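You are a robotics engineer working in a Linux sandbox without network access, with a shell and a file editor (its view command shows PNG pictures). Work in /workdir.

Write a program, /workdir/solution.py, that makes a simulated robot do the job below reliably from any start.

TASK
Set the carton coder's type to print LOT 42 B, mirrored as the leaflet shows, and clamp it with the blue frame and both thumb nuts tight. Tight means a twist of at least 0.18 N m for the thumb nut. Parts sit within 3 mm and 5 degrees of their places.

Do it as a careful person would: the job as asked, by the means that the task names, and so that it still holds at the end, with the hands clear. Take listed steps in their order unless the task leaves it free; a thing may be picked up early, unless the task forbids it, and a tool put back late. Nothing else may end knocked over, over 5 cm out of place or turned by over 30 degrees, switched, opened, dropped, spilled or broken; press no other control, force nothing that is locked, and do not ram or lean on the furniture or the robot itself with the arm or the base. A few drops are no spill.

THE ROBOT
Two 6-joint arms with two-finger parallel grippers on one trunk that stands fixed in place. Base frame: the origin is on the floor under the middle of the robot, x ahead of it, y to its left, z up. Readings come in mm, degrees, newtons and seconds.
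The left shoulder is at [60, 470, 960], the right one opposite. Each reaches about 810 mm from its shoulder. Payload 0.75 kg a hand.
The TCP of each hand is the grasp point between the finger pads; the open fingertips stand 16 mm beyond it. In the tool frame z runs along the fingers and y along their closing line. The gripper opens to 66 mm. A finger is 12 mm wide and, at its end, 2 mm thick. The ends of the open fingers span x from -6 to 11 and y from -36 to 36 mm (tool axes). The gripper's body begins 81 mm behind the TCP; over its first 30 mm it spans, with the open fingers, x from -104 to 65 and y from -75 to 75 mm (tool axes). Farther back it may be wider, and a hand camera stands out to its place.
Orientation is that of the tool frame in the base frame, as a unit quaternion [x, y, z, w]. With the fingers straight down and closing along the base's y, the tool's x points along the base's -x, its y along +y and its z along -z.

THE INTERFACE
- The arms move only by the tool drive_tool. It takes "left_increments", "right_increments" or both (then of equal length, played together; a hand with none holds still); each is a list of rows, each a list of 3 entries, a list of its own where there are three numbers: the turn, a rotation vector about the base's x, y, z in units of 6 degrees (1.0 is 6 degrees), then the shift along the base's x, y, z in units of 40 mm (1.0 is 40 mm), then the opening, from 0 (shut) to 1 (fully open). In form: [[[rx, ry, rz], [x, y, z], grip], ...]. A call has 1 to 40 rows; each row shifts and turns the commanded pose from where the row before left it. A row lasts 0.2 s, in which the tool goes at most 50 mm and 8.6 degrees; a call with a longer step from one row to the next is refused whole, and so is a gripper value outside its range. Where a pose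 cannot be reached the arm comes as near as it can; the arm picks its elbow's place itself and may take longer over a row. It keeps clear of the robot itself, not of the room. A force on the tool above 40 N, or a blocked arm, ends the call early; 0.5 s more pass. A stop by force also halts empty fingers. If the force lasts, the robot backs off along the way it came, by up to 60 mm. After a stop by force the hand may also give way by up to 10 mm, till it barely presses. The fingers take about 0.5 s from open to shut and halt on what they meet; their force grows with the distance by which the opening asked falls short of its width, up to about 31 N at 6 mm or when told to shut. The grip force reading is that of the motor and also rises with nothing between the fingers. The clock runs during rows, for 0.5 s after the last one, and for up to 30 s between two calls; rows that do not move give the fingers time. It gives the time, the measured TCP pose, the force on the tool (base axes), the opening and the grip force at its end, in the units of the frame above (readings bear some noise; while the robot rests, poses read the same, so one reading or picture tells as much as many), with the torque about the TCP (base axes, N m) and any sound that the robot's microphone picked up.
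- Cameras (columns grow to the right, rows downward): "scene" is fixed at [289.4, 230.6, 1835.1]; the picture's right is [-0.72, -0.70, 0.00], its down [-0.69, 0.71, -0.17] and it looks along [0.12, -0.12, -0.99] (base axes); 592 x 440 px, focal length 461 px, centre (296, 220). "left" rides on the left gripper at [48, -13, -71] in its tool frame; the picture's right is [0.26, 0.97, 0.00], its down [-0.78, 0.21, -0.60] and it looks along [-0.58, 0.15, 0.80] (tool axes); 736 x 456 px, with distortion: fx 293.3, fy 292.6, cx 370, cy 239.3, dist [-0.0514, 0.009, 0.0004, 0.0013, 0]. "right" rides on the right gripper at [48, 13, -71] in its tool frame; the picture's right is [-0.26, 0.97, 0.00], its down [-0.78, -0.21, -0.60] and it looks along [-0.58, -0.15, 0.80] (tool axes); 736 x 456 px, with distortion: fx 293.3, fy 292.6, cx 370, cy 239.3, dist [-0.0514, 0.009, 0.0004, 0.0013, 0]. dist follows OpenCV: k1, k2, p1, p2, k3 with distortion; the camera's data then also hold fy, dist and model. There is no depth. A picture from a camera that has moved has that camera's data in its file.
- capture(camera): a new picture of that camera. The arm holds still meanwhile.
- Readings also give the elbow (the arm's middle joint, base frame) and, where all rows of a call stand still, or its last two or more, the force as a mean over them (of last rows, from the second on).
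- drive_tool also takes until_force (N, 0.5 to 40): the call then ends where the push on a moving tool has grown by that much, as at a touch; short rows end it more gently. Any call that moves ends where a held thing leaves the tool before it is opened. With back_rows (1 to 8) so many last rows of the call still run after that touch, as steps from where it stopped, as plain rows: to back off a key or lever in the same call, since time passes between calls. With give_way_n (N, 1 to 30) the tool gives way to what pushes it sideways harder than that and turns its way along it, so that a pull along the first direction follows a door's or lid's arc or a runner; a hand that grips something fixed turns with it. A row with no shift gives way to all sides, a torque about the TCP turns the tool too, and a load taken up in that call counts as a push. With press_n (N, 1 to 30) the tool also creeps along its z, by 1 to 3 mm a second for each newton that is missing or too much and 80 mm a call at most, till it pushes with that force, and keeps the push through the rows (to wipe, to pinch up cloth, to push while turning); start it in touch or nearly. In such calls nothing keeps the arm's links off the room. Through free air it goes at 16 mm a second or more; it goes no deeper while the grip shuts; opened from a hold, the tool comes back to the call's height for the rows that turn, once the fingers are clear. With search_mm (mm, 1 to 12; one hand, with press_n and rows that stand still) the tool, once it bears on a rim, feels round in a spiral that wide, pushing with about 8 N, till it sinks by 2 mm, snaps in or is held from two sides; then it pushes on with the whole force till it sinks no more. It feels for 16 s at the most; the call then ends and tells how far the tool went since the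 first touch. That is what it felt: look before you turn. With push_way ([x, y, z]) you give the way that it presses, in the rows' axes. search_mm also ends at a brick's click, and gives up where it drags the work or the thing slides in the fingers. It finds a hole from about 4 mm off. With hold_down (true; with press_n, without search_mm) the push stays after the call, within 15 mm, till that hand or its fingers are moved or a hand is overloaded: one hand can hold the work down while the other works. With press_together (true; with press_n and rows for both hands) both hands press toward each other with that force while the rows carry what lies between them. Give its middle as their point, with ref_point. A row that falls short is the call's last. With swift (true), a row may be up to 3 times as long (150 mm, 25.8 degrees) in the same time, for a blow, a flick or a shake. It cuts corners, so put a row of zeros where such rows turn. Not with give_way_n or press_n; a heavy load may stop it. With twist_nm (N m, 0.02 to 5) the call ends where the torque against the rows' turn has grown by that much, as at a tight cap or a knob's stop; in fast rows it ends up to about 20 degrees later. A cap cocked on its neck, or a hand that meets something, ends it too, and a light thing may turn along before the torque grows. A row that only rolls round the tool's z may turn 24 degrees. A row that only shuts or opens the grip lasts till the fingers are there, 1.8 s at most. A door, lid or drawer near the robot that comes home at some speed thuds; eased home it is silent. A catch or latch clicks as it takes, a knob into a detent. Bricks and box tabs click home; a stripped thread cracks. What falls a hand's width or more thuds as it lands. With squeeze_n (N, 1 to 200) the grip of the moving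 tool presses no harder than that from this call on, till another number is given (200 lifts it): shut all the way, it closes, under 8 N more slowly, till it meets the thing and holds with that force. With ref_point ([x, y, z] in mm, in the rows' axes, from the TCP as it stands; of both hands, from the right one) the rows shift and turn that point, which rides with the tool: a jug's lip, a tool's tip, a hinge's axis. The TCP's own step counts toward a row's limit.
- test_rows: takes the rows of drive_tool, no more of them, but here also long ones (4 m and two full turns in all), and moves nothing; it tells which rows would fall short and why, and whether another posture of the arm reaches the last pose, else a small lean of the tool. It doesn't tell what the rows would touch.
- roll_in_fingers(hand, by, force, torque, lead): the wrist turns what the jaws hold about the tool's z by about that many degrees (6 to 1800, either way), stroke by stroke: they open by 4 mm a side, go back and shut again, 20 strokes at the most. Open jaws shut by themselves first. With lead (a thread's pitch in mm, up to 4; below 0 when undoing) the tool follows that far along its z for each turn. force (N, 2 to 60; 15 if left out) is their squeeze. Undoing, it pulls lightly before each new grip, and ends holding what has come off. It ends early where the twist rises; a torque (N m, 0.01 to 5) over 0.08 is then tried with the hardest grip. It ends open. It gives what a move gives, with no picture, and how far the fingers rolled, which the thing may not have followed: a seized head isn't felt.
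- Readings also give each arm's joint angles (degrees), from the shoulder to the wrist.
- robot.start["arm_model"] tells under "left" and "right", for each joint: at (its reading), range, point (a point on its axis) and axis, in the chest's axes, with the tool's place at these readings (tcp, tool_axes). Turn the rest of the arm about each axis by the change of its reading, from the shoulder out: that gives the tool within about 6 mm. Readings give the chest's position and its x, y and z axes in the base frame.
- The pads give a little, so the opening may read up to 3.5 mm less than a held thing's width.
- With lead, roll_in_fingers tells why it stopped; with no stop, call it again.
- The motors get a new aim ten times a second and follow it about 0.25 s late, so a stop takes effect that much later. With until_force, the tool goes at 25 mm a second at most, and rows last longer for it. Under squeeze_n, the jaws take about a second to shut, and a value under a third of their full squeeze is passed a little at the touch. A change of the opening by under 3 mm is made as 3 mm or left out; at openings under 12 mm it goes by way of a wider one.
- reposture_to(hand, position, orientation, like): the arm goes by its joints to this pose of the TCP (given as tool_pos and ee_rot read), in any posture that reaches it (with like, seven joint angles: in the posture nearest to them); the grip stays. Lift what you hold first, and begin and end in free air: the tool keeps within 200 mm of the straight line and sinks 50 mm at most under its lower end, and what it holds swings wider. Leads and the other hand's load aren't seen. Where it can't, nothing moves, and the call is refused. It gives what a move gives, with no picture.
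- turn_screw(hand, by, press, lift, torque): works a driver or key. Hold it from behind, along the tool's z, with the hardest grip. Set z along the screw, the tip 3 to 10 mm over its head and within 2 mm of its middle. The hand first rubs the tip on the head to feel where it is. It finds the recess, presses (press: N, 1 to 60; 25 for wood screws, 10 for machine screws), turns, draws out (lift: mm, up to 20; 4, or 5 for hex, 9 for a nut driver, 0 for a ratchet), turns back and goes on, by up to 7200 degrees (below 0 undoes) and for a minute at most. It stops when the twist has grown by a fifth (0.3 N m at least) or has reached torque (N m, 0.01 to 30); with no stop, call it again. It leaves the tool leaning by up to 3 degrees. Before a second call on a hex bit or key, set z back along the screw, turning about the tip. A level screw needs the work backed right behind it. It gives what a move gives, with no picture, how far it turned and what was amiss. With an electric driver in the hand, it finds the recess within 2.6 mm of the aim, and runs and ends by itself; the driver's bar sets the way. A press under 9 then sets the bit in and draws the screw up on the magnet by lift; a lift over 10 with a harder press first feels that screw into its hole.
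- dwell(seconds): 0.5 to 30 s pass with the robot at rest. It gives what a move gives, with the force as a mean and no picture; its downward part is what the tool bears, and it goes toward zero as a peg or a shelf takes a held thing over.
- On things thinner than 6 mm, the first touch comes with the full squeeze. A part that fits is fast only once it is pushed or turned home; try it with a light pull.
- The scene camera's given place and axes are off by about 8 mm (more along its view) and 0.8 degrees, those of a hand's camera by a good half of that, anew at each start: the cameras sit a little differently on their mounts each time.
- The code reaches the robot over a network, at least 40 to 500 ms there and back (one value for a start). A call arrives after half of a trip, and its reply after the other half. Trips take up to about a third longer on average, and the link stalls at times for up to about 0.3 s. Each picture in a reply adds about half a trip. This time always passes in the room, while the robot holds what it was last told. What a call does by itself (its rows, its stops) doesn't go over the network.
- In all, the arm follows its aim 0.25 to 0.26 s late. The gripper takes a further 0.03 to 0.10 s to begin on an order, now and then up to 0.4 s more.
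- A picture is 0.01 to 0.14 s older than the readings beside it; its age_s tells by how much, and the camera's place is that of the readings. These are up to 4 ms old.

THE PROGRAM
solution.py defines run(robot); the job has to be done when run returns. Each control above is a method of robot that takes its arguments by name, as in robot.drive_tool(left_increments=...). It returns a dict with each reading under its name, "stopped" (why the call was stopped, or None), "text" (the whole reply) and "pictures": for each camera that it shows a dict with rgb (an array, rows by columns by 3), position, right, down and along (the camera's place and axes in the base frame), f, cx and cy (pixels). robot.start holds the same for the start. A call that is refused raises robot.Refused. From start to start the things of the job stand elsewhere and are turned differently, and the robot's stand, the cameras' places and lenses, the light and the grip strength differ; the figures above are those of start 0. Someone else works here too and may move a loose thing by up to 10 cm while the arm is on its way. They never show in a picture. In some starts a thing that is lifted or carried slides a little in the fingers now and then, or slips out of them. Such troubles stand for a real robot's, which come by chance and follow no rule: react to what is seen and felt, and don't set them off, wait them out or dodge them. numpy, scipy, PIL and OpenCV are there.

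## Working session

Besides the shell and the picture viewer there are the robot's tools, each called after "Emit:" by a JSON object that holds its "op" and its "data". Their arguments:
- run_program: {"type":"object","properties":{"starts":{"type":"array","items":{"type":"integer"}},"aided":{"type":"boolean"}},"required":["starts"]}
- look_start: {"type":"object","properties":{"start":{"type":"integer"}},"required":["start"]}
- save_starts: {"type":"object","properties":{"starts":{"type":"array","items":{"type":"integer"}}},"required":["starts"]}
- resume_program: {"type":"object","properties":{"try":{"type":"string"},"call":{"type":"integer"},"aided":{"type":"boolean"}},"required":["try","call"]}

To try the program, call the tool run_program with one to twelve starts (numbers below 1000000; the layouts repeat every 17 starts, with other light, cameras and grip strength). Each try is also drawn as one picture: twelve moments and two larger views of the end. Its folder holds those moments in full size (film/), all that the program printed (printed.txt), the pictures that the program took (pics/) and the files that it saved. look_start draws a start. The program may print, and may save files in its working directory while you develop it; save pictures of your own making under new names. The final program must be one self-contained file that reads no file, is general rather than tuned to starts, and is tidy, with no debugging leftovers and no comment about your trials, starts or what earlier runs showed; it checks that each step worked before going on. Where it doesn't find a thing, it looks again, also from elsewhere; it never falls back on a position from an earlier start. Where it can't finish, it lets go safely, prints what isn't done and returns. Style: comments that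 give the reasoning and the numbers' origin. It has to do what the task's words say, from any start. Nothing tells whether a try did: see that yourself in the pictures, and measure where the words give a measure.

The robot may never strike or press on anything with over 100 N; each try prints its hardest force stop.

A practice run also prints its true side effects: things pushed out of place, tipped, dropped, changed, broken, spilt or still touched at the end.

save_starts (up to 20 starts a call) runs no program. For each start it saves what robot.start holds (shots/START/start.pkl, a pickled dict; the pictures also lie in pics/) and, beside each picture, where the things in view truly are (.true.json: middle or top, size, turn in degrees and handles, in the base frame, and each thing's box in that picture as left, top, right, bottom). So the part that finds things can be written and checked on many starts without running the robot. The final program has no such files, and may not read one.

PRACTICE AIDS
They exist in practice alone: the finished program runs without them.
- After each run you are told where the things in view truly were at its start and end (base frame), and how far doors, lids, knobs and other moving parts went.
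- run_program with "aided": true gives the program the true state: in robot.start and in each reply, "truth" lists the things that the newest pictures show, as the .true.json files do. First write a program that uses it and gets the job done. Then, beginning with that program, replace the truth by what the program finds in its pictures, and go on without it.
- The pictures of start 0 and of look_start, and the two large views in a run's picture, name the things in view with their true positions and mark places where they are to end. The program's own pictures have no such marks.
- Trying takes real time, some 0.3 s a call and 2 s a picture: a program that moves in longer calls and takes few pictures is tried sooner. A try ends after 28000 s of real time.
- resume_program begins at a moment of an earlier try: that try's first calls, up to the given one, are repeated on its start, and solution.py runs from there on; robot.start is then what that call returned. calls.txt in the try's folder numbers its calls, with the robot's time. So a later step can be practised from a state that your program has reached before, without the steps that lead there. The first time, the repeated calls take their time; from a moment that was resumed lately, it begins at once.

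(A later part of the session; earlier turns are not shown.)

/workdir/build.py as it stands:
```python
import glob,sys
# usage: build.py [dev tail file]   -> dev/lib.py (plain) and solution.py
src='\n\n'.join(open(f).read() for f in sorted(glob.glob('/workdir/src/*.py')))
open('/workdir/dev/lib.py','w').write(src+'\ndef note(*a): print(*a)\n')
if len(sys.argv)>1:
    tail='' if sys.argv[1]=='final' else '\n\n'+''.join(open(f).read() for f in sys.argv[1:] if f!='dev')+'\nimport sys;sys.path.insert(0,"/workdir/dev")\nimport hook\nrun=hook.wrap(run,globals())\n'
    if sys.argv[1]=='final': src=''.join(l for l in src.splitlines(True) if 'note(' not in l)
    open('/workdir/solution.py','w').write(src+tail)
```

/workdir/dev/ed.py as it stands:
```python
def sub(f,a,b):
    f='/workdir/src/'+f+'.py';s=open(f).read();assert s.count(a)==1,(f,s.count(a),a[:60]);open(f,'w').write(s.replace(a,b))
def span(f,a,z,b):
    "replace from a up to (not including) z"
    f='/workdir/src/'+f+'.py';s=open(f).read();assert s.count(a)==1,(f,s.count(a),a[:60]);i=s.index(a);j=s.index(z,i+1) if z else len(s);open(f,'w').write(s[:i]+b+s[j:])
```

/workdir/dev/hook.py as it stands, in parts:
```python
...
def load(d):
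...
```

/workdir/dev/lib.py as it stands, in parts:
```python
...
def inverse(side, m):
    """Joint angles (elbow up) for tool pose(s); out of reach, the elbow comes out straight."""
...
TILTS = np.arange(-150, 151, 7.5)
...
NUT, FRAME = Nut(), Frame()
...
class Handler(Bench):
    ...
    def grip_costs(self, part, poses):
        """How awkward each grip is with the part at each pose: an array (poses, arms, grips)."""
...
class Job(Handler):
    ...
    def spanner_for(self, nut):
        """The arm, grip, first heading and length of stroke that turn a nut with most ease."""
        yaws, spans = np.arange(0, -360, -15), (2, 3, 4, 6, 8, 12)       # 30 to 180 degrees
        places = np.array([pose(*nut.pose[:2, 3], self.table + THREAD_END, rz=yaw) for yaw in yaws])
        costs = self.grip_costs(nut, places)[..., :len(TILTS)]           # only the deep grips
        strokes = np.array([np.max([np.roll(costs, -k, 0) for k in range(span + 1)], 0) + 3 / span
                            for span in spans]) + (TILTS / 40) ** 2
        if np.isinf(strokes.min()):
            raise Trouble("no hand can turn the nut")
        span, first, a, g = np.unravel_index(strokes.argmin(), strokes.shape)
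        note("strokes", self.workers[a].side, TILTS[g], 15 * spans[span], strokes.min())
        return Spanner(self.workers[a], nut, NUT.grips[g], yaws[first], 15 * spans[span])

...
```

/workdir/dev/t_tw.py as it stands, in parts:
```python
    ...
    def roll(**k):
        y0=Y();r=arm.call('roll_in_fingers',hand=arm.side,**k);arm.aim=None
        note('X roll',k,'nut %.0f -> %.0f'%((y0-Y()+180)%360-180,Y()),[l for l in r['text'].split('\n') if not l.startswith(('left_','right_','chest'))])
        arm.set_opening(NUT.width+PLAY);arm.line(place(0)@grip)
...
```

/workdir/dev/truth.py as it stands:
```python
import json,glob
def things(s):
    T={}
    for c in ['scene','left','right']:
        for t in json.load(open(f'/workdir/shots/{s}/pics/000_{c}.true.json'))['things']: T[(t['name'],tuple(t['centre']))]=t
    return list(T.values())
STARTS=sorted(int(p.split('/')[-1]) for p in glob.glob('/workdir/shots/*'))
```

```bash
cd /workdir && python3 - <<'E'
import pickle,numpy as np
np.set_printoptions(suppress=True,precision=2,linewidth=200)
h=open('runs/051_start112/log.pkl','rb')
for i in range(866):
    n,k,r=pickle.load(h)
    if i>=860:
        print(i,n,{a:b for a,b in k.items() if 'incr' not in a}, r if isinstance(r,str) else r.get('left_joint angles'))
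        if isinstance(r,str):
            for row in k['left_increments']: print(np.array(row[0])*6,np.array(row[1])*40,np.linalg.norm(row[0])*6,np.linalg.norm(row[1])*40)
E
sed -n '/^\[30[6-9] /,/^\[31[2-9] /p' runs/051_start112/out.txt | cut -c1-200
```

```text
860 capture {'camera': 'left'} None
861 drive_tool {} [46.7, 60.7, 0.0, 48.8, -39.3, 37.7, -125.4]
862 drive_tool {} [46.7, 60.8, 0.0, 48.3, -38.8, 38.1, -126.1]
863 drive_tool {} [46.7, 60.8, 0.0, 48.2, -38.7, 37.9, -126.3]
864 drive_tool {'twist_nm': 0.15} row 4 steps farther than a row can; nothing moved
[-0.72 -0.67 -2.02] [ 1.13 -1.11 11.29] 2.2498742500569957 11.396880309563782
[ 0.24 -0.09 -7.4 ] [ 0.37  1.12 -0.59] 7.405843617281949 1.3159156881639738
[ 0.25  0.04 -7.49] [ 0.2   0.83 -0.73] 7.498009736748289 1.128154757384949
[-15.49   9.75  16.54] [-0.13  0.08 -0.32] 24.66631456984053 0.3553445401207067
[-15.36   9.9   16.58] [-0.1   0.07 -0.26] 24.669062852545693 0.2859548933669803
[-15.23  10.05  16.61] [-0.07  0.06 -0.2 ] 24.671739808311134 0.2176694321504297
[-15.1   10.2   16.63] [-0.04  0.05 -0.14] 24.67434572089744 0.15155852832319122
[-14.98  10.36  16.65] [-0.01  0.05 -0.08] 24.67688092542175 0.091662945750687
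[-14.87  10.51  16.66] [ 0.03  0.05 -0.02] 24.67934580760329 0.059408282080833846
[-14.76  10.67  16.66] [0.06 0.05 0.04] 24.681740802964818 0.09053246659580157
[-14.65  10.82  16.66] [0.1  0.05 0.1 ] 24.68406639598963 0.14912546143933436
[-14.55  10.98  16.65] [0.14 0.06 0.15] 24.686323119236 0.21326955743881312
[-14.45  11.14  16.63] [0.18 0.06 0.21] 24.688511552409693 0.27884110371412124
[-14.36  11.29  16.61] [0.22 0.07 0.26] 24.690632321395675 0.3447545989499515
[-4.55  4.02  5.04] [-0.07  0.29 -1.98] 7.887640576728765 2.000341888943121
[-4.5   4.05  5.05] [-0.07  0.25 -1.91] 7.88740672020697 1.9292153489418724
[-4.46  4.08  5.07] [-0.07  0.21 -1.84] 7.887119395214256 1.857535633018028
[-4.42  4.11  5.08] [-0.06  0.17 -1.78] 7.886777191016495 1.7853738260065968
[-4.38  4.14  5.09] [-0.06  0.13 -1.71] 7.886378735874817 1.712810860436928
[-4.34  4.17  5.1 ] [-0.05  0.09 -1.64] 7.885922698899499 1.6399396966808655
[-4.3  4.2  5.1] [-0.03  0.06 -1.57] 7.885407791866159 1.5668681048490152
[-4.26  4.24  5.1 ] [-0.02  0.03 -1.49] 7.8848327709917605 1.4937222368088894
[-4.22  4.28  5.11] [-0.   -0.01 -1.42] 7.884196438669401 1.4206512396949749
[-4.18  4.31  5.1 ] [ 0.02 -0.04 -1.35] 7.883497645159418 1.3478332452514241
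[ 0.21 -0.34 -7.92] [0.54 0.46 0.28] 7.929290514622587 0.7589163846887425
[-0.03 -0.05 -4.47] [0.47 0.33 0.26] 4.470629326348721 0.6237356284379356
[-0.07 -0.06 -1.82] [0.12 0.09 0.27] 1.8201883096347162 0.3140599828956019
[-0.03 -0.02 -0.46] [0.02 0.01 0.11] 0.463647809165294 0.11303390958456978
[0. 0. 0.] [0. 0. 0.] 0.0 0.0
865 drive_tool {} [46.7, 60.8, 0.0, 48.3, -38.9, 37.9, -126.2]
[306 681s] inspect LOT 0.87 [ 0.8  -0.61  0.   -0.25  0.22  0.55] 0.56
[306 681s] inspect 4 0.91 [ 0.76 -0.8   0.21  0.44  0.56 -0.18] 0.24
[306 681s] inspect 2 0.90 [ 1.05 -1.17  0.24 -0.67  0.23 -0.05] 0.48
[306 681s] inspect B 0.90 [ 0.95 -1.07  0.03 -0.38 -0.42  0.01] 0.65
[306 681s] STATE 4 0
[306 681s] plan frame right 1 30.00 0.52 14.44 3.50
[308 686s] measure frame 0.99 179 [ 0.25  1.07 -0.75 -0.36  0.56 -0.06]
[310 690s] at grip [2.76 1.95 6.44]
[311 691s] TROUBLE the jaws shut to 0 mm, which is not the frame
[311 691s] STATE 4 1
[320 704s] inspect LOT 0.90 [ 0.73 -0.12 -0.18  0.08  0.23  0.25] 0.59
[320 704s] inspect 4 0.92 [ 0.59 -0.55 -0.22  0.17  0.58 -0.25] 0.24
[320 704s] inspect 2 0.95 [ 0.89 -0.18 -0.91 -0.14  0.05  0.18] 0.59
[320 704s] inspect B 0.91 [ 0.79 -0.34 -0.5   0.36 -0.59  0.1 ] 0.66
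[330 718s] spot [ 667. -231.  766.] frame 0.83 [ 667.52 -231.18  769.54] 1
[330 718s] parts 1 0.81 0, A 0.76 0, nut 0.86 1, 7 0.78 0, nut 0.87 1, frame 0.83 1,
[330 718s] plan frame right 1 -37.50 0.93 14.72 3.50
[332 727s] measure frame 0.99 123 [ 1.7   0.57 -0.29  0.63 -0.06 -0.34]
[334 731s] at grip [-0.42 -0.93 -1.22]
[335 733s] shut [-0.31 -1.01 -1.21] 35.00 36
[337 735s] hold frame 0.88 [-0.01 -0.48 -0.02] 0.88 [ 0.03 -0.96  0.02]
[339 743s] hold frame 0.86 [ 0.08 -0.41  0.03] 0.87 [ 0.09 -0.71  0.07]
[340 746s] put down [-0.89 -0.38 -3.06]
[345 752s] plan frame left 0 -15.00 0.30 10.60 3.50
[348 762s] measure frame 0.99 147 [-2.05  0.51 -1.21  0.26 -0.25 -0.37]
[350 767s] at grip [-0.5   0.66  1.37]
[351 768s] shut [1.94 1.16 1.39] 35.00 36
[353 770s] hold frame 0.96 [-1.    0.01  0.08] 0.95 [-1.8   0.94  0.35]
[355 776s] hold frame 0.97 [-0.02 -0.06 -0.29] 0.97 [-0.04 -0.07 -0.4 ]
[356 778s] put down [-1.58  1.81  0.36]
[361 785s] plan frame left 17 45.00 3.01 4.51 3.50
[363 793s] measure frame 0.98 182 [-0.12 -0.07 -0.8  -0.05  0.2  -0.03]
[365 797s] at grip [-0.34  0.78  2.44]
[366 798s] shut [-1.39  1.09  2.27] 35.00 36
[368 800s] hold frame 0.94 [ 0.31 -0.03 -0.14] 0.90 [ 0.75 -1.13 -2.02]
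[368 800s] STATE frame
[370 806s] hold frame 0.96 [-0.09 -0.18  0.08] 1.00 [ 0.12 -0.74 -0.16]
[370 806s] sight 1.00 85 [-0.05  0.15 -0.48 -0.17  0.13  0.04]
[372 810s] seat [-0.07 -1.19 14.5  -0.31  0.56 -0.31] 35.00
[373 813s] seat [ 0.77 -0.43 10.54 -0.12 -0.07 -0.51] 35.00
[374 815s] seat [ 0.75  0.89 -0.6   0.21 -0.27 -0.07] 35.00
[375 816s] seat [-1.21 -0.47  0.11  0.1   0.46 -0.  ] 35.00
[384 834s] inspect frame 0.91 [-1.28 -0.46 -0.3  -1.62 -0.61  0.56] 0.92
[384 834s] STATE 5 0
[384 834s] plan nut right 0 45.00 0.68 0.69 0.69
[387 844s] measure nut 1.00 60 [-1.26 -0.17  0.65 -0.06 -0.04 -0.48]
[389 848s] at grip [-0.53 -0.01 -1.7 ]
[390 849s] shut [-0.23  0.09 -1.48] 24.20 25.60
[392 851s] hold nut 0.94 [-0.17  0.07 -0.01] 0.96 [-0.16  0.52 -0.5 ]
[392 851s] STATE nut
[395 866s] hold nut 0.94 [1.75 0.21 0.01] 0.94 [1.91 1.39 0.8 ]
[395 866s] sight 0.96 27 [ 0.95 -0.51 -0.9   0.27  0.06 -0.14]
[397 870s] seat [ 3.32  1.92  9.85  0.22 -1.11  0.57] 24.20
[398 873s] seat [-3.17  0.13  8.61 -0.01  0.17 -0.3 ] 24.20
[399 875s] seat [-1.47 -0.09  3.63 -0.19  0.67  0.21] 24.20
[400 878s] seat [-1.03 -0.06  3.55 -0.05  0.02 -0.1 ] 24.20
[401 880s] seat [-0.41  0.13  3.34 -0.05  0.29 -0.57] 24.20
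[402 883s] seat [-2.29 -0.53  3.63  0.15 -0.23 -0.01] 24.20
[403 887s] seat [-0.11  0.32  3.26 -0.05  0.44  0.77] 24.20
[404 890s] seat [-2.24 -0.41  3.7   0.15 -0.49 -0.56] 24.20
[405 894s] seat [ 0.69  0.21  3.34 -0.3   0.35 -0.29] 24.20
[406 897s] seat [-2.76 -0.36  3.78  0.06 -0.06  0.8 ] 24.20
[407 901s] seat [ 0.3   0.39  3.26 -0.13  0.43 -0.09] 24.20
[408 905s] seat [-2.78 -0.48  3.45  0.21 -0.18 -1.29] 24.20
[409 909s] seat [ 1.4   0.19  3.42 -0.37  0.31  1.17] 24.20
[410 914s] seat [-3.97 -0.99  3.62  0.12 -0.42  0.56] 24.20
[413 920s] hold nut 0.98 [0.35 0.1  0.01] 0.98 [0.39 0.56 0.64]
[413 920s] sight 1.00 28 [ 0.59 -0.83 -0.35  0.32 -0.02 -0.03]
[415 924s] seat [ 2.89  0.89  8.07  0.11 -1.12  0.2 ] 24.20
[416 926s] seat [-2.6  -0.06  5.47 -0.13  0.27 -0.08] 24.20
[417 929s] seat [-1.6  -0.33  2.65 -0.02  0.5   0.15] 24.20
[418 930s] seat [ 0.74  0.28  1.94  0.24 -0.28 -0.  ] 24.20
[426 939s] inspect nut 0.88 [-0.05 -0.11 -0.58 -0.04  0.7   1.23] 0.88
[426 939s] STATE 6 0
[426 939s] strokes right -45.00 30 4.54
[428 945s] measure nut 0.90 73 [ 0.54  0.96 -0.27 -0.28  0.09 -0.92]
[433 955s] TW 30.00 0.15 0 30 0.06 32.90 -88.00 [-1.2  0.8  0.9] 24.20
[438 964s] TW 60.00 0.15 0 30 0.14 33.20 -120.00 [ 0.3  0.4 -0.3] 24.20
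[442 972s] TW 90.00 0.15 0 30 0.08 32.50 -150.00 [ 0.1  0.8 -0.7] 24.20
[446 980s] TW 120.00 0.15 0 30 0.10 33.20 179.00 [-0.   0.5 -0.1] 24.20
[450 989s] TW 150.00 0.15 0 30 -0.01 32.90 149.00 [-1.   0.9  0.4] 24.20
[454 998s] TW 180.00 0.15 0 30 0.14 32.90 119.00 [ 0.3  0.7 -0.4] 24.20
[458 1008s] TW 210.00 0.15 0 30 0.11 33.40 89.00 [-0.4  0.4 -0.4] 24.20
[462 1017s] TW 240.00 0.15 0 30 0.15 33.00 59.00 [ 0.3  1.1 -0. ] 24.20
[466 1026s] TW 270.00 0.15 0 30 0.08 33.10 29.00 [-0.5  1.   0.9] 24.20
[470 1035s] TW 300.00 0.15 0 30 0.09 32.70 -1.00 [-1.4  0.7 -0.6] 24.20
[474 1045s] TW 330.00 0.15 0 30 0.11 32.50 -31.00 [ 0.3  0.6 -1.4] 24.20
[478 1054s] TW 360.00 0.15 0 30 0.04 32.90 -61.00 [0.4 0.7 0.7] 24.20
[482 1063s] TW 390.00 0.15 0 30 0.10 32.80 -92.00 [0.1 0.4 0.6] 24.20
[486 1073s] TW 420.00 0.15 0 30 0.17 33.00 -122.00 [0.2 0.2 0. ] 24.20
[490 1081s] TW 450.00 0.15 0 30 0.12 32.40 -152.00 [-0.2  0.7 -0.1] 24.20
[494 1089s] TW 480.00 0.15 0 30 0.07 32.90 178.00 [ 0.1  0.5 -1.1] 24.20
[498 1097s] TW 510.00 0.15 0 30 0.11 33.10 148.00 [-1.4  0.9  1.1] 24.20
[502 1106s] TW 540.00 0.15 0 30 0.11 33.00 118.00 [-0.6  1.  -0. ] 24.20
[506 1115s] TW 570.00 0.15 0 30 0.12 33.20 88.00 [ 0.3  1.  -0.7] 24.20
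[510 1123s] TW 600.00 0.15 0 30 0.14 33.50 57.00 [-1.2  1.1 -0.2] 24.20
[514 1132s] TW 630.00 0.15 0 30 0.05 32.40 27.00 [-0.7  0.5  0.9] 24.20
[518 1140s] TW 660.00 0.15 0 30 0.16 33.00 -2.00 [-1.5  1.   0.1] 24.20
[522 1149s] TW 690.00 0.15 0 30 0.10 32.90 -32.00 [-1.7  1.4  0.7] 24.20
[526 1157s] TW 720.00 0.15 0 30 0.12 33.30 -62.00 [-0.4  1.4 -0.6] 24.20
[530 1166s] TW 750.00 0.15 0 30 0.14 33.50 -93.00 [-0.4  0.7  0.3] 24.20
[534 1175s] TW 780.00 0.15 0 30 0.07 33.10 -123.00 [ 0.2  0.6 -0.9] 24.20
[538 1184s] TW 810.00 0.15 0 30 0.01 33.00 -153.00 [-0.   0.5 -0.7] 24.20
[542 1193s] TW 840.00 0.15 0 30 0.04 32.90 177.00 [-0.7  0.7 -0.9] 24.20
[546 1202s] TW 870.00 0.15 0 30 0.05 32.50 148.00 [-0.9  0.7  0.5] 24.20
[550 1211s] TW 900.00 0.15 0 30 0.11 33.00 118.00 [-1.2  1.1 -0.8] 24.20
[554 1220s] TW 930.00 0.15 0 30 0.01 32.50 88.00 [-0.3  1.1 -0.6] 24.20
[558 1230s] TW 960.00 0.15 0 30 0.06 33.20 57.00 [-1.   1.1  0.5] 24.20
[562 1238s] TW 990.00 0.15 0 30 0.13 33.00 27.00 [-0.1  1.1  0.1] 24.20
[566 1247s] TW 1020.00 0.15 0 30 0.10 33.20 -2.00 [-1.4  0.3 -0.5] 24.20
[570 1257s] TW 1050.00 0.15 0 30 0.12 33.00 -33.00 [-1.2  0.9 -0.8] 24.20
[574 1266s] TW 1080.00 0.15 0 30 0.06 33.40 -62.00 [-0.7  0.9  0.1] 24.20
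[578 1275s] TW 1110.00 0.15 0 30 0.08 32.60 -92.00 [-0.4  0.6  0. ] 24.20
[582 1284s] TW 1140.00 0.15 0 30 0.06 32.70 -122.00 [-0.9  0.9 -0.3] 24.20
[586 1293s] TW 1170.00 0.15 0 30 0.13 33.20 -152.00 [-0.5  0.4 -1.1] 24.20
[590 1302s] TW 1200.00 0.15 0 30 0.06 33.30 178.00 [-0.9  1.1  1.6] 24.20
[594 1311s] TW 1230.00 0.15 0 30 0.11 33.20 147.00 [-0.9  0.5 -0.5] 24.20
[598 1319s] TW 1260.00 0.15 0 30 0.07 32.90 118.00 [-0.2  0.5 -0.8] 24.20
[602 1328s] TW 1290.00 0.15 0 30 0.10 33.10 87.00 [-0.8  1.2 -0.5] 24.20
[606 1337s] TW 1320.00 0.15 0 30 0.12 33.50 57.00 [-0.2  1.2 -0.2] 24.20
[610 1345s] TW 1350.00 0.15 0 30 0.04 33.20 27.00 [-0.4  1.   1.1] 24.20
[614 1354s] TW 1380.00 0.15 0 30 0.07 32.80 -3.00 [-0.4  0.7 -0.8] 24.20
[618 1363s] TW 1410.00 0.15 0 30 0.08 33.20 -33.00 [-0.6  0.5  0.6] 24.20
[622 1373s] TW 1440.00 0.15 0 30 0.10 33.10 -63.00 [-0.5  1.2  0.4] 24.20
[626 1382s] TW 1470.00 0.15 0 30 0.06 32.90 -92.00 [-0.8  0.7  0.4] 24.20
[630 1390s] TW 1500.00 0.15 0 30 0.03 33.00 -123.00 [-0.3  1.2  0.3] 24.20
[634 1399s] TW 1530.00 0.15 0 30 0.13 32.90 -153.00 [ 0.4  0.9 -1.3] 24.20
[638 1409s] TW 1560.00 0.15 0 30 0.09 33.20 177.00 [-0.7  0.6  0.7] 24.20
[642 1418s] TW 1590.00 0.15 0 30 0.05 32.90 148.00 [-0.7  0.7  0.3] 24.20
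[646 1427s] TW 1620.00 0.15 0 30 0.09 32.90 117.00 [-0.7  1.3  0.6] 24.20
[650 1435s] TW 1650.00 0.15 0 30 0.08 32.50 87.00 [-0.6  1.2  0.5] 24.20
[654 1444s] TW 1680.00 0.15 0 30 0.13 32.90 57.00 [-0.8  1.2  0.1] 24.20
[658 1452s] TW 1710.00 0.15 0 30 0.09 32.80 27.00 [-0.7  0.8 -0.4] 24.20
[662 1461s] TW 1740.00 0.15 0 30 0.12 33.00 -3.00 [-0.1  0.8  0.4] 24.20
[666 1470s] TW 1770.00 0.15 0 30 0.11 32.70 -33.00 [-0.   0.9 -0.7] 24.20
[670 1480s] TW 1800.00 0.15 0 30 0.09 32.70 -62.00 [0.2 0.3 0.1] 24.20
[674 1490s] TW 1830.00 0.15 0 30 0.09 33.20 -92.00 [0.  1.1 0.1] 24.20
[678 1498s] TW 1860.00 0.15 0 30 0.12 32.90 -123.00 [-0.6  0.6  1.2] 24.20
[682 1507s] TW 1890.00 0.15 0 30 0.03 32.60 -153.00 [-0.7  0.8  0. ] 24.20
[686 1515s] TW 1920.00 0.15 0 30 0.14 33.10 177.00 [-0.5  0.7  0.6] 24.20
[690 1524s] TW 1950.00 0.15 0 30 0.05 33.00 148.00 [-0.7  0.3  0.5] 24.20
[694 1533s] TW 1980.00 0.15 0 30 0.06 32.50 118.00 [-0.7  0.1  0.6] 24.20
[698 1542s] TW 2010.00 0.15 0 30 0.14 33.50 88.00 [-0.4  0.8 -0.4] 24.20
[702 1551s] TW 2034.00 0.15 0 24 0.14 32.80 64.00 [-1.1  1.2 -0.1] 24.20
[706 1560s] TW 2058.00 0.15 0 24 0.13 32.80 37.00 [ 0.1  0.8 -0.5] 24.20
[710 1568s] TW 2082.00 0.15 0 24 0.12 33.20 9.00 [-0.   1.2 -0.3] 24.50
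[714 1576s] TW 2106.00 0.15 0 24 0.11 32.60 -18.00 [-1.   1.  -1.2] 24.50
[718 1584s] TW 2130.00 0.15 0 24 0.12 32.90 -43.00 [-0.3  0.9 -1.3] 24.80
[722 1592s] TW 2154.00 0.15 0 24 0.09 32.60 -67.00 [-0.4  1.4  0.8] 24.80
[726 1600s] TW 2178.00 0.15 0 24 0.16 32.70 -89.00 [-0.9  1.1 -0.1] 24.50
[730 1608s] TW 2200.50 0.15 1 22 -0.18 33.20 -111.00 [-1.   0.6 -0.4] 24.20
[736 1619s] TW 2222.37 0.15 1 22 -0.18 32.70 -115.00 [-1.6  1.  -0.3] 24.20
[741 1627s] TW 2240.37 0 0 18 0.28 33.40 -125.00 [-2.3  0.6  2.7] 24.80
[745 1634s] TW 2258.37 0 0 18 0.49 33.60 -139.00 [0.1 1.6 0.5] 24.50
[749 1641s] TW 2276.37 0 0 18 0.43 33.00 -140.00 [2.9 1.4 1.8] 24.80
[753 1648s] TW 2294.37 0 0 18 0.27 32.80 -141.00 [-2.5  0.9  0.4] 24.50
[757 1655s] TW 2312.37 0 0 18 0.43 32.80 -142.00 [-0.7  1.  -0.1] 24.20
[761 1662s] TW 2330.37 0 0 18 0.46 33.80 -142.00 [5.8 1.4 1.5] 24.50
[765 1670s] TW 2348.37 0 0 18 0.19 32.30 -143.00 [-2.7  0.8 -0.4] 24.50
[769 1676s] TW 2366.37 0 0 18 0.36 32.70 -143.00 [ 0.   1.  -1.1] 24.20
[773 1684s] TW 2384.37 0 0 18 0.48 33.40 -144.00 [2.2 1.3 3.6] 24.20
[777 1692s] TW 2408.37 0.21 0 24 0.32 32.70 -145.00 [-0.8  1.3  0.9] 24.20
[781 1699s] TW 2426.37 0 0 18 0.12 32.80 -145.00 [-3.2  0.9 -0.5] 24.50
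[785 1706s] TW 2444.37 0 0 18 0.35 33.20 -146.00 [ 1.4  0.9 -0.9] 24.20
[789 1713s] TW 2462.37 0 0 18 0.50 33.20 -146.00 [3.  1.6 3.4] 24.20
[793 1720s] TW 2480.37 0 0 18 0.20 33.00 -146.00 [-3.4  1.3 -0.1] 24.50
[797 1727s] TW 2498.37 0 0 18 0.24 33.10 -147.00 [-1.2  1.2  0. ] 24.20
[801 1734s] TW 2516.37 0 0 18 0.47 33.00 -147.00 [4.3 1.4 2. ] 24.20
[805 1742s] TW 2539.37 0.21 1 23 -0.23 33.00 -148.00 [ 0.6  1.5 -0.9] 24.20
[811 1752s] TW 2557.37 0 0 18 0.17 33.50 -148.00 [-3.   0.6 -0.1] 24.80
[815 1759s] TW 2575.37 0 0 18 0.24 33.20 -149.00 [-0.6  0.7 -1.1] 24.50
[819 1766s] TW 2593.37 0 0 18 0.26 33.10 -149.00 [3.2 1.2 2.6] 24.20
[823 1774s] TW 2611.37 0 0 18 0.24 33.00 -149.00 [-2.9  1.1  1. ] 24.80
[827 1780s] TW 2629.37 0 0 18 0.15 33.10 -150.00 [ 1.3  1.  -0.9] 24.50
[831 1787s] TW 2647.37 0 0 18 0.33 32.90 -150.00 [3.8 1.5 3.6] 24.20
[836 1796s] inspect nut 0.82 [-0.41 -0.94 -0.76 -0.15 -0.28 -0.04] 0.83
[836 1796s] STATE 6 0
[836 1796s] plan nut right 0 45.00 0.64 0.88 0.67
[838 1800s] measure nut 0.93 56 [-0.14 -0.49  0.71 -0.27 -0.33  0.18]
[840 1804s] at grip [ 0.18 -0.8   0.19]
[841 1805s] shut [ 1.07 -0.48  0.02] 24.50 25.60
[843 1807s] hold nut 1.00 [-0.51  0.12 -0.01] 1.00 [-0.48  0.76 -0.57]
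[843 1807s] STATE nut
[845 1812s] hold nut 0.98 [-0.07  0.1  -0.01] 0.98 [-0.04  0.7  -0.63]
[845 1812s] sight 1.00 27 [ 0.17 -0.67 -0.86  0.2  -0.05  0.02]
[847 1816s] seat [-0.29 -1.17  1.53  0.17 -0.07 -0.16] 24.50
[848 1818s] seat [ 1.11 -1.6   1.7  -0.09 -0.69 -0.04] 24.20
[857 1835s] inspect nut 0.91 [-0.25 -1.26  0.26 -1.44  0.81  0.17] 0.91
[857 1835s] STATE 7 0
[857 1835s] strokes left 45.00 45 2.98
[860 1845s] measure nut 1.00 60 [-0.2  -0.32  1.02 -0.08 -0.04 -0.89]
[864 1851s] TROUBLE the left arm refused a move: row 4 steps farther than a row can; nothing moved
[864 1851s] STATE 7 1
[871 1860s] inspect nut 0.94 [ 0.09 -0.36 -0.29 -0.1   0.71 -0.25] 0.94
[871 1860s] strokes left -45.00 45 3.75
[873 1867s] measure nut 0.92 76 [ 1.   -0.58 -0.9   0.17  0.18 -0.15]
[879 1879s] TW 45.00 0.15 0 45 0.13 33.10 168.00 [-0.6  0.   0.2] 24.50
[883 1888s] TW 90.00 0.15 0 45 0.04 33.10 123.00 [-1.4  0.2 -0.8] 24.80
[887 1897s] TW 135.00 0.15 0 45 0.12 33.20 75.00 [-0.7 -0.2  0.7] 24.20
[891 1907s] TW 180.00 0.15 0 45 0.11 33.10 31.00 [-0.1 -0.3  0.5] 24.80
[895 1917s] TW 225.00 0.15 0 45 0.11 33.10 -16.00 [-1.1 -0.   0.1] 24.20
[899 1926s] TW 270.00 0.15 0 45 0.14 33.30 -62.00 [-0.6 -0.  -0.1] 24.80
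[903 1937s] TW 315.00 0.15 0 45 0.11 32.50 -106.00 [-0.  -0.2  1. ] 24.20
[907 1947s] TW 360.00 0.15 0 45 0.11 33.10 -156.00 [-1.5  0.3 -0. ] 24.80
[911 1957s] TW 405.00 0.15 0 45 0.02 32.70 160.00 [-1.5  0.1  0.4] 24.50
[915 1967s] TW 450.00 0.15 0 45 0.13 33.40 114.00 [-1.2  0.5 -0.4] 24.80
[919 1976s] TW 495.00 0.15 0 45 0.09 33.00 70.00 [-1.5  0.3  0.3] 24.50
[923 1985s] TW 540.00 0.15 0 45 0.08 32.60 22.00 [-0.2  0.2 -0.7] 24.50
[927 1994s] TW 585.00 0.15 0 45 0.12 32.90 -20.00 [-1.  -0.1  1. ] 24.20
[931 2004s] TW 630.00 0.15 0 45 0.12 33.10 -66.00 [-1.   0.4 -0.7] 24.80
[935 2015s] TW 675.00 0.15 0 45 0.05 32.80 -109.00 [ 0.1 -0.1 -0.4] 24.50
[939 2025s] TW 720.00 0.15 0 45 0.08 33.00 -156.00 [-1.  -0.1  0.4] 24.80
[943 2034s] TW 765.00 0.15 0 45 0.11 33.50 161.00 [-1.5  0.   1.1] 24.20
[947 2043s] TW 810.00 0.15 0 45 0.13 33.00 113.00 [-1.4  0.3 -0.5] 24.80
[951 2054s] TW 855.00 0.15 0 45 0.11 32.70 70.00 [-2.2  0.  -0.2] 24.50
[955 2063s] TW 900.00 0.15 0 45 0.11 33.00 21.00 [-1.5  0.8  0.2] 24.50
[959 2072s] TW 945.00 0.15 0 45 0.11 33.10 -25.00 [-1.7  0.4 -0.9] 24.80
[963 2082s] TW 990.00 0.15 0 45 0.12 33.00 -71.00 [-1.8  0.6 -0.3] 24.50
[967 2091s] TW 1035.00 0.15 0 45 0.06 32.70 -116.00 [-1.9  0.5 -0.4] 24.80
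[971 2100s] TW 1080.00 0.15 0 45 0.06 32.70 -163.00 [-1.6  0.5  1. ] 24.20
[975 2110s] TW 1125.00 0.15 0 45 0.04 32.70 150.00 [-1.2  0.6  0.6] 24.80
[979 2119s] TW 1170.00 0.15 0 45 0.11 33.40 105.00 [-0.6  0.2 -1. ] 24.20
[983 2129s] TW 1215.00 0.15 0 45 0.12 32.80 58.00 [-1.4  0.3  0.2] 24.80
[987 2139s] TW 1260.00 0.15 0 45 -0.07 32.80 13.00 [-0.2 -0.2  0.1] 24.20
[991 2147s] TW 1305.00 0.15 0 45 0.06 32.80 -35.00 [-1.   0.4 -0.1] 24.80
[995 2156s] TW 1350.00 0.15 0 45 0.07 33.20 -79.00 [-0.5 -0.1  0.1] 24.50
[999 2166s] TW 1395.00 0.15 0 45 0.12 33.00 -125.00 [-0.5  0.  -0.2] 24.80
[1003 2176s] TW 1440.00 0.15 0 45 0.10 33.10 -169.00 [0.  0.1 0.1] 24.20
[1007 2185s] TW 1485.00 0.15 0 45 0.14 32.60 145.00 [0.4 0.5 0.4] 24.80
[1011 2195s] TW 1530.00 0.15 0 45 0.10 33.00 101.00 [ 0.1  0.6 -0.5] 24.50
[1015 2203s] TW 1575.00 0.15 0 45 0.13 32.90 56.00 [ 0.5  0.4 -0.1] 24.80
[1019 2213s] TW 1620.00 0.15 0 45 -0.03 32.80 11.00 [-0.1 -0.1 -0.4] 24.20
[1023 2224s] TW 1665.00 0.15 0 45 0.10 33.80 -34.00 [ 0.  -0.  -1.2] 24.80
[1027 2232s] TW 1710.00 0.15 0 45 0.02 32.90 -78.00 [-0.5 -0.1  0.8] 24.20
[1031 2242s] TW 1755.00 0.15 0 45 0.06 32.70 -125.00 [ 0.2  0.1 -0.2] 24.80
[1035 2253s] TW 1800.00 0.15 0 45 0.09 32.90 -169.00 [-0.9  0.2  1.4] 24.20
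[1039 2262s] TW 1845.00 0.15 0 45 0.10 32.70 144.00 [ 0.5  0.1 -0.9] 24.80
[1043 2271s] TW 1890.00 0.15 0 45 0.05 32.80 102.00 [-0.7  0.1  1.4] 24.20
[1047 2280s] TW 1935.00 0.15 0 45 0.08 32.50 56.00 [-1.1  0.5  0.2] 24.80
[1051 2289s] TW 1980.00 0.15 0 45 0.07 32.20 12.00 [-0.6  0.4 -0. ] 24.20
[1055 2298s] TW 2016.00 0.15 0 36 0.06 32.60 -26.00 [-1.1  0.4  0.5] 24.80
[1059 2306s] TW 2040.00 0.15 0 24 0.10 33.00 -52.00 [-0.3  0.4 -0.4] 24.20
[1063 2314s] TW 2064.00 0.15 0 24 0.11 32.40 -81.00 [-0.8  0.4  0.1] 24.50
[1067 2324s] TW 2088.00 0.15 0 24 0.11 33.00 -105.00 [-0.4 -0.2  0. ] 24.80
[1071 2332s] TW 2112.00 0.15 0 24 0.14 32.90 -121.00 [-1.3  0.2 -1.5] 24.50
[1075 2340s] TW 2136.00 0.15 0 24 0.26 32.80 -144.00 [-0.5 -0.1 -0.1] 24.20
[1079 2347s] TW 2141.25 0.15 1 5 -0.13 32.60 -150.00 [ 1.3 -0.   0.1] 24.50
[1084 2354s] TW 2146.79 0.15 1 6 -0.21 32.30 -155.00 [-0.8  0.2  1.1] 24.20
[1089 2362s] TW 2164.79 0 0 18 0.31 32.80 -167.00 [-1.9  0.6  0. ] 24.20
[1093 2369s] TW 2182.79 0 0 18 0.29 32.90 -175.00 [-2.6  0.5 -1.2] 24.20
[1097 2376s] TW 2200.79 0 0 18 0.37 33.00 -180.00 [-2.2  0.4 -0. ] 24.20
[1101 2382s] TW 2218.79 0 0 18 0.46 33.30 166.00 [-2.  -0.3  0.9] 24.50
[1105 2389s] TW 2236.79 0 0 18 0.31 32.70 161.00 [-3.2 -0.2  0.5] 24.50
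[1109 2395s] TW 2254.79 0 0 18 0.49 33.30 155.00 [-1.9  0.1 -0.8] 24.50
[1113 2402s] TW 2272.79 0 0 18 0.14 33.10 154.00 [-2.2 -0.3 -0.9] 24.50
[1117 2409s] TW 2290.79 0 0 18 0.25 32.90 154.00 [-2.4 -0.   1.5] 24.20
[1121 2416s] TW 2308.79 0 0 18 0.42 32.40 153.00 [-0.9  0.1 -0.4] 24.50
[1125 2422s] TW 2309.52 0.21 1 1 -0.22 32.80 153.00 [-0.3 -0.1  1.4] 24.50
[1130 2430s] TW 2327.52 0 0 18 0.18 33.00 153.00 [-3.6 -0.1 -0.5] 24.80
[1134 2437s] TW 2345.52 0 0 18 0.22 33.30 152.00 [-4.3 -0.   0.1] 24.50
[1138 2444s] TW 2363.52 0 0 18 0.43 33.30 152.00 [-1.7  0.1 -0. ] 24.20
[1142 2451s] TW 2381.52 0 0 18 0.21 32.50 152.00 [-3.2 -0.1  1.3] 24.80
[1146 2458s] TW 2399.52 0 0 18 0.21 32.70 152.00 [-3.4 -0.1 -0. ] 24.50
[1150 2465s] TW 2417.52 0 0 18 0.41 32.60 151.00 [-1.9 -0.  -0.4] 24.20
[1157 2477s] inspect nut 0.86 [-1.22  1.11 -0.06  1.06  1.15 -1.2 ] 0.86
[1157 2477s] STATE end []
```

```bash
cd /workdir && python3 - <<'E'
import sys;sys.path.insert(0,'dev')
from ed import *
sub('g_job','''        costs = self.grip_costs(nut, places)[..., :len(TILTS)]           # only the deep grips
''','''        costs = self.grip_costs(nut, places)[..., :len(TILTS)]           # only the deep grips
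        tools = places[:, None] @ NUT.grips[:len(TILTS)]
        joints = np.stack([inverse(arm.side, tools) for arm in self.workers], 1)
        costs[abs(np.roll(joints, -1, 0) - joints).max(-1) > 60] = np.inf    # a joint's range ends
''')
E
python3 build.py dev; python3 dev/feas.py 112 10 13 95 1 2 2>&1 | tail -30; rm -rf runs/0[0-2]*/pics runs/0[0-2]*/film; df -h . | tail -1
```

```text
112: r22r45< PUSHr45,l-7r45< PUSHr45,l0r45< PUSHr45,l0l-52sR!0.5 r22l0l45O!0.8 r45 [r45/30] r45 [l45/45] 
10: r0l37<!0.6 l37< l37 l30 r15l37!1.1 r30 [r30/45] r30 [l22/60] 
13: l45< l37< l37 l7l30 l37o r30 [r22/45] l15 [l22/90] 
95: r-7r22 l15r37 l37R l30R r30 l37 [r15/90] l-15 [l22/90] 
1: r30r-7 r-15 l0r30 r37 r7 l0r30 [r0/180] l22 [r22/60] 
2: l30< r22 l-22 r22 r15 r0 [r0/180] l7 [l15/120] 
/dev/vda        252G   30G   52G  37% /
```

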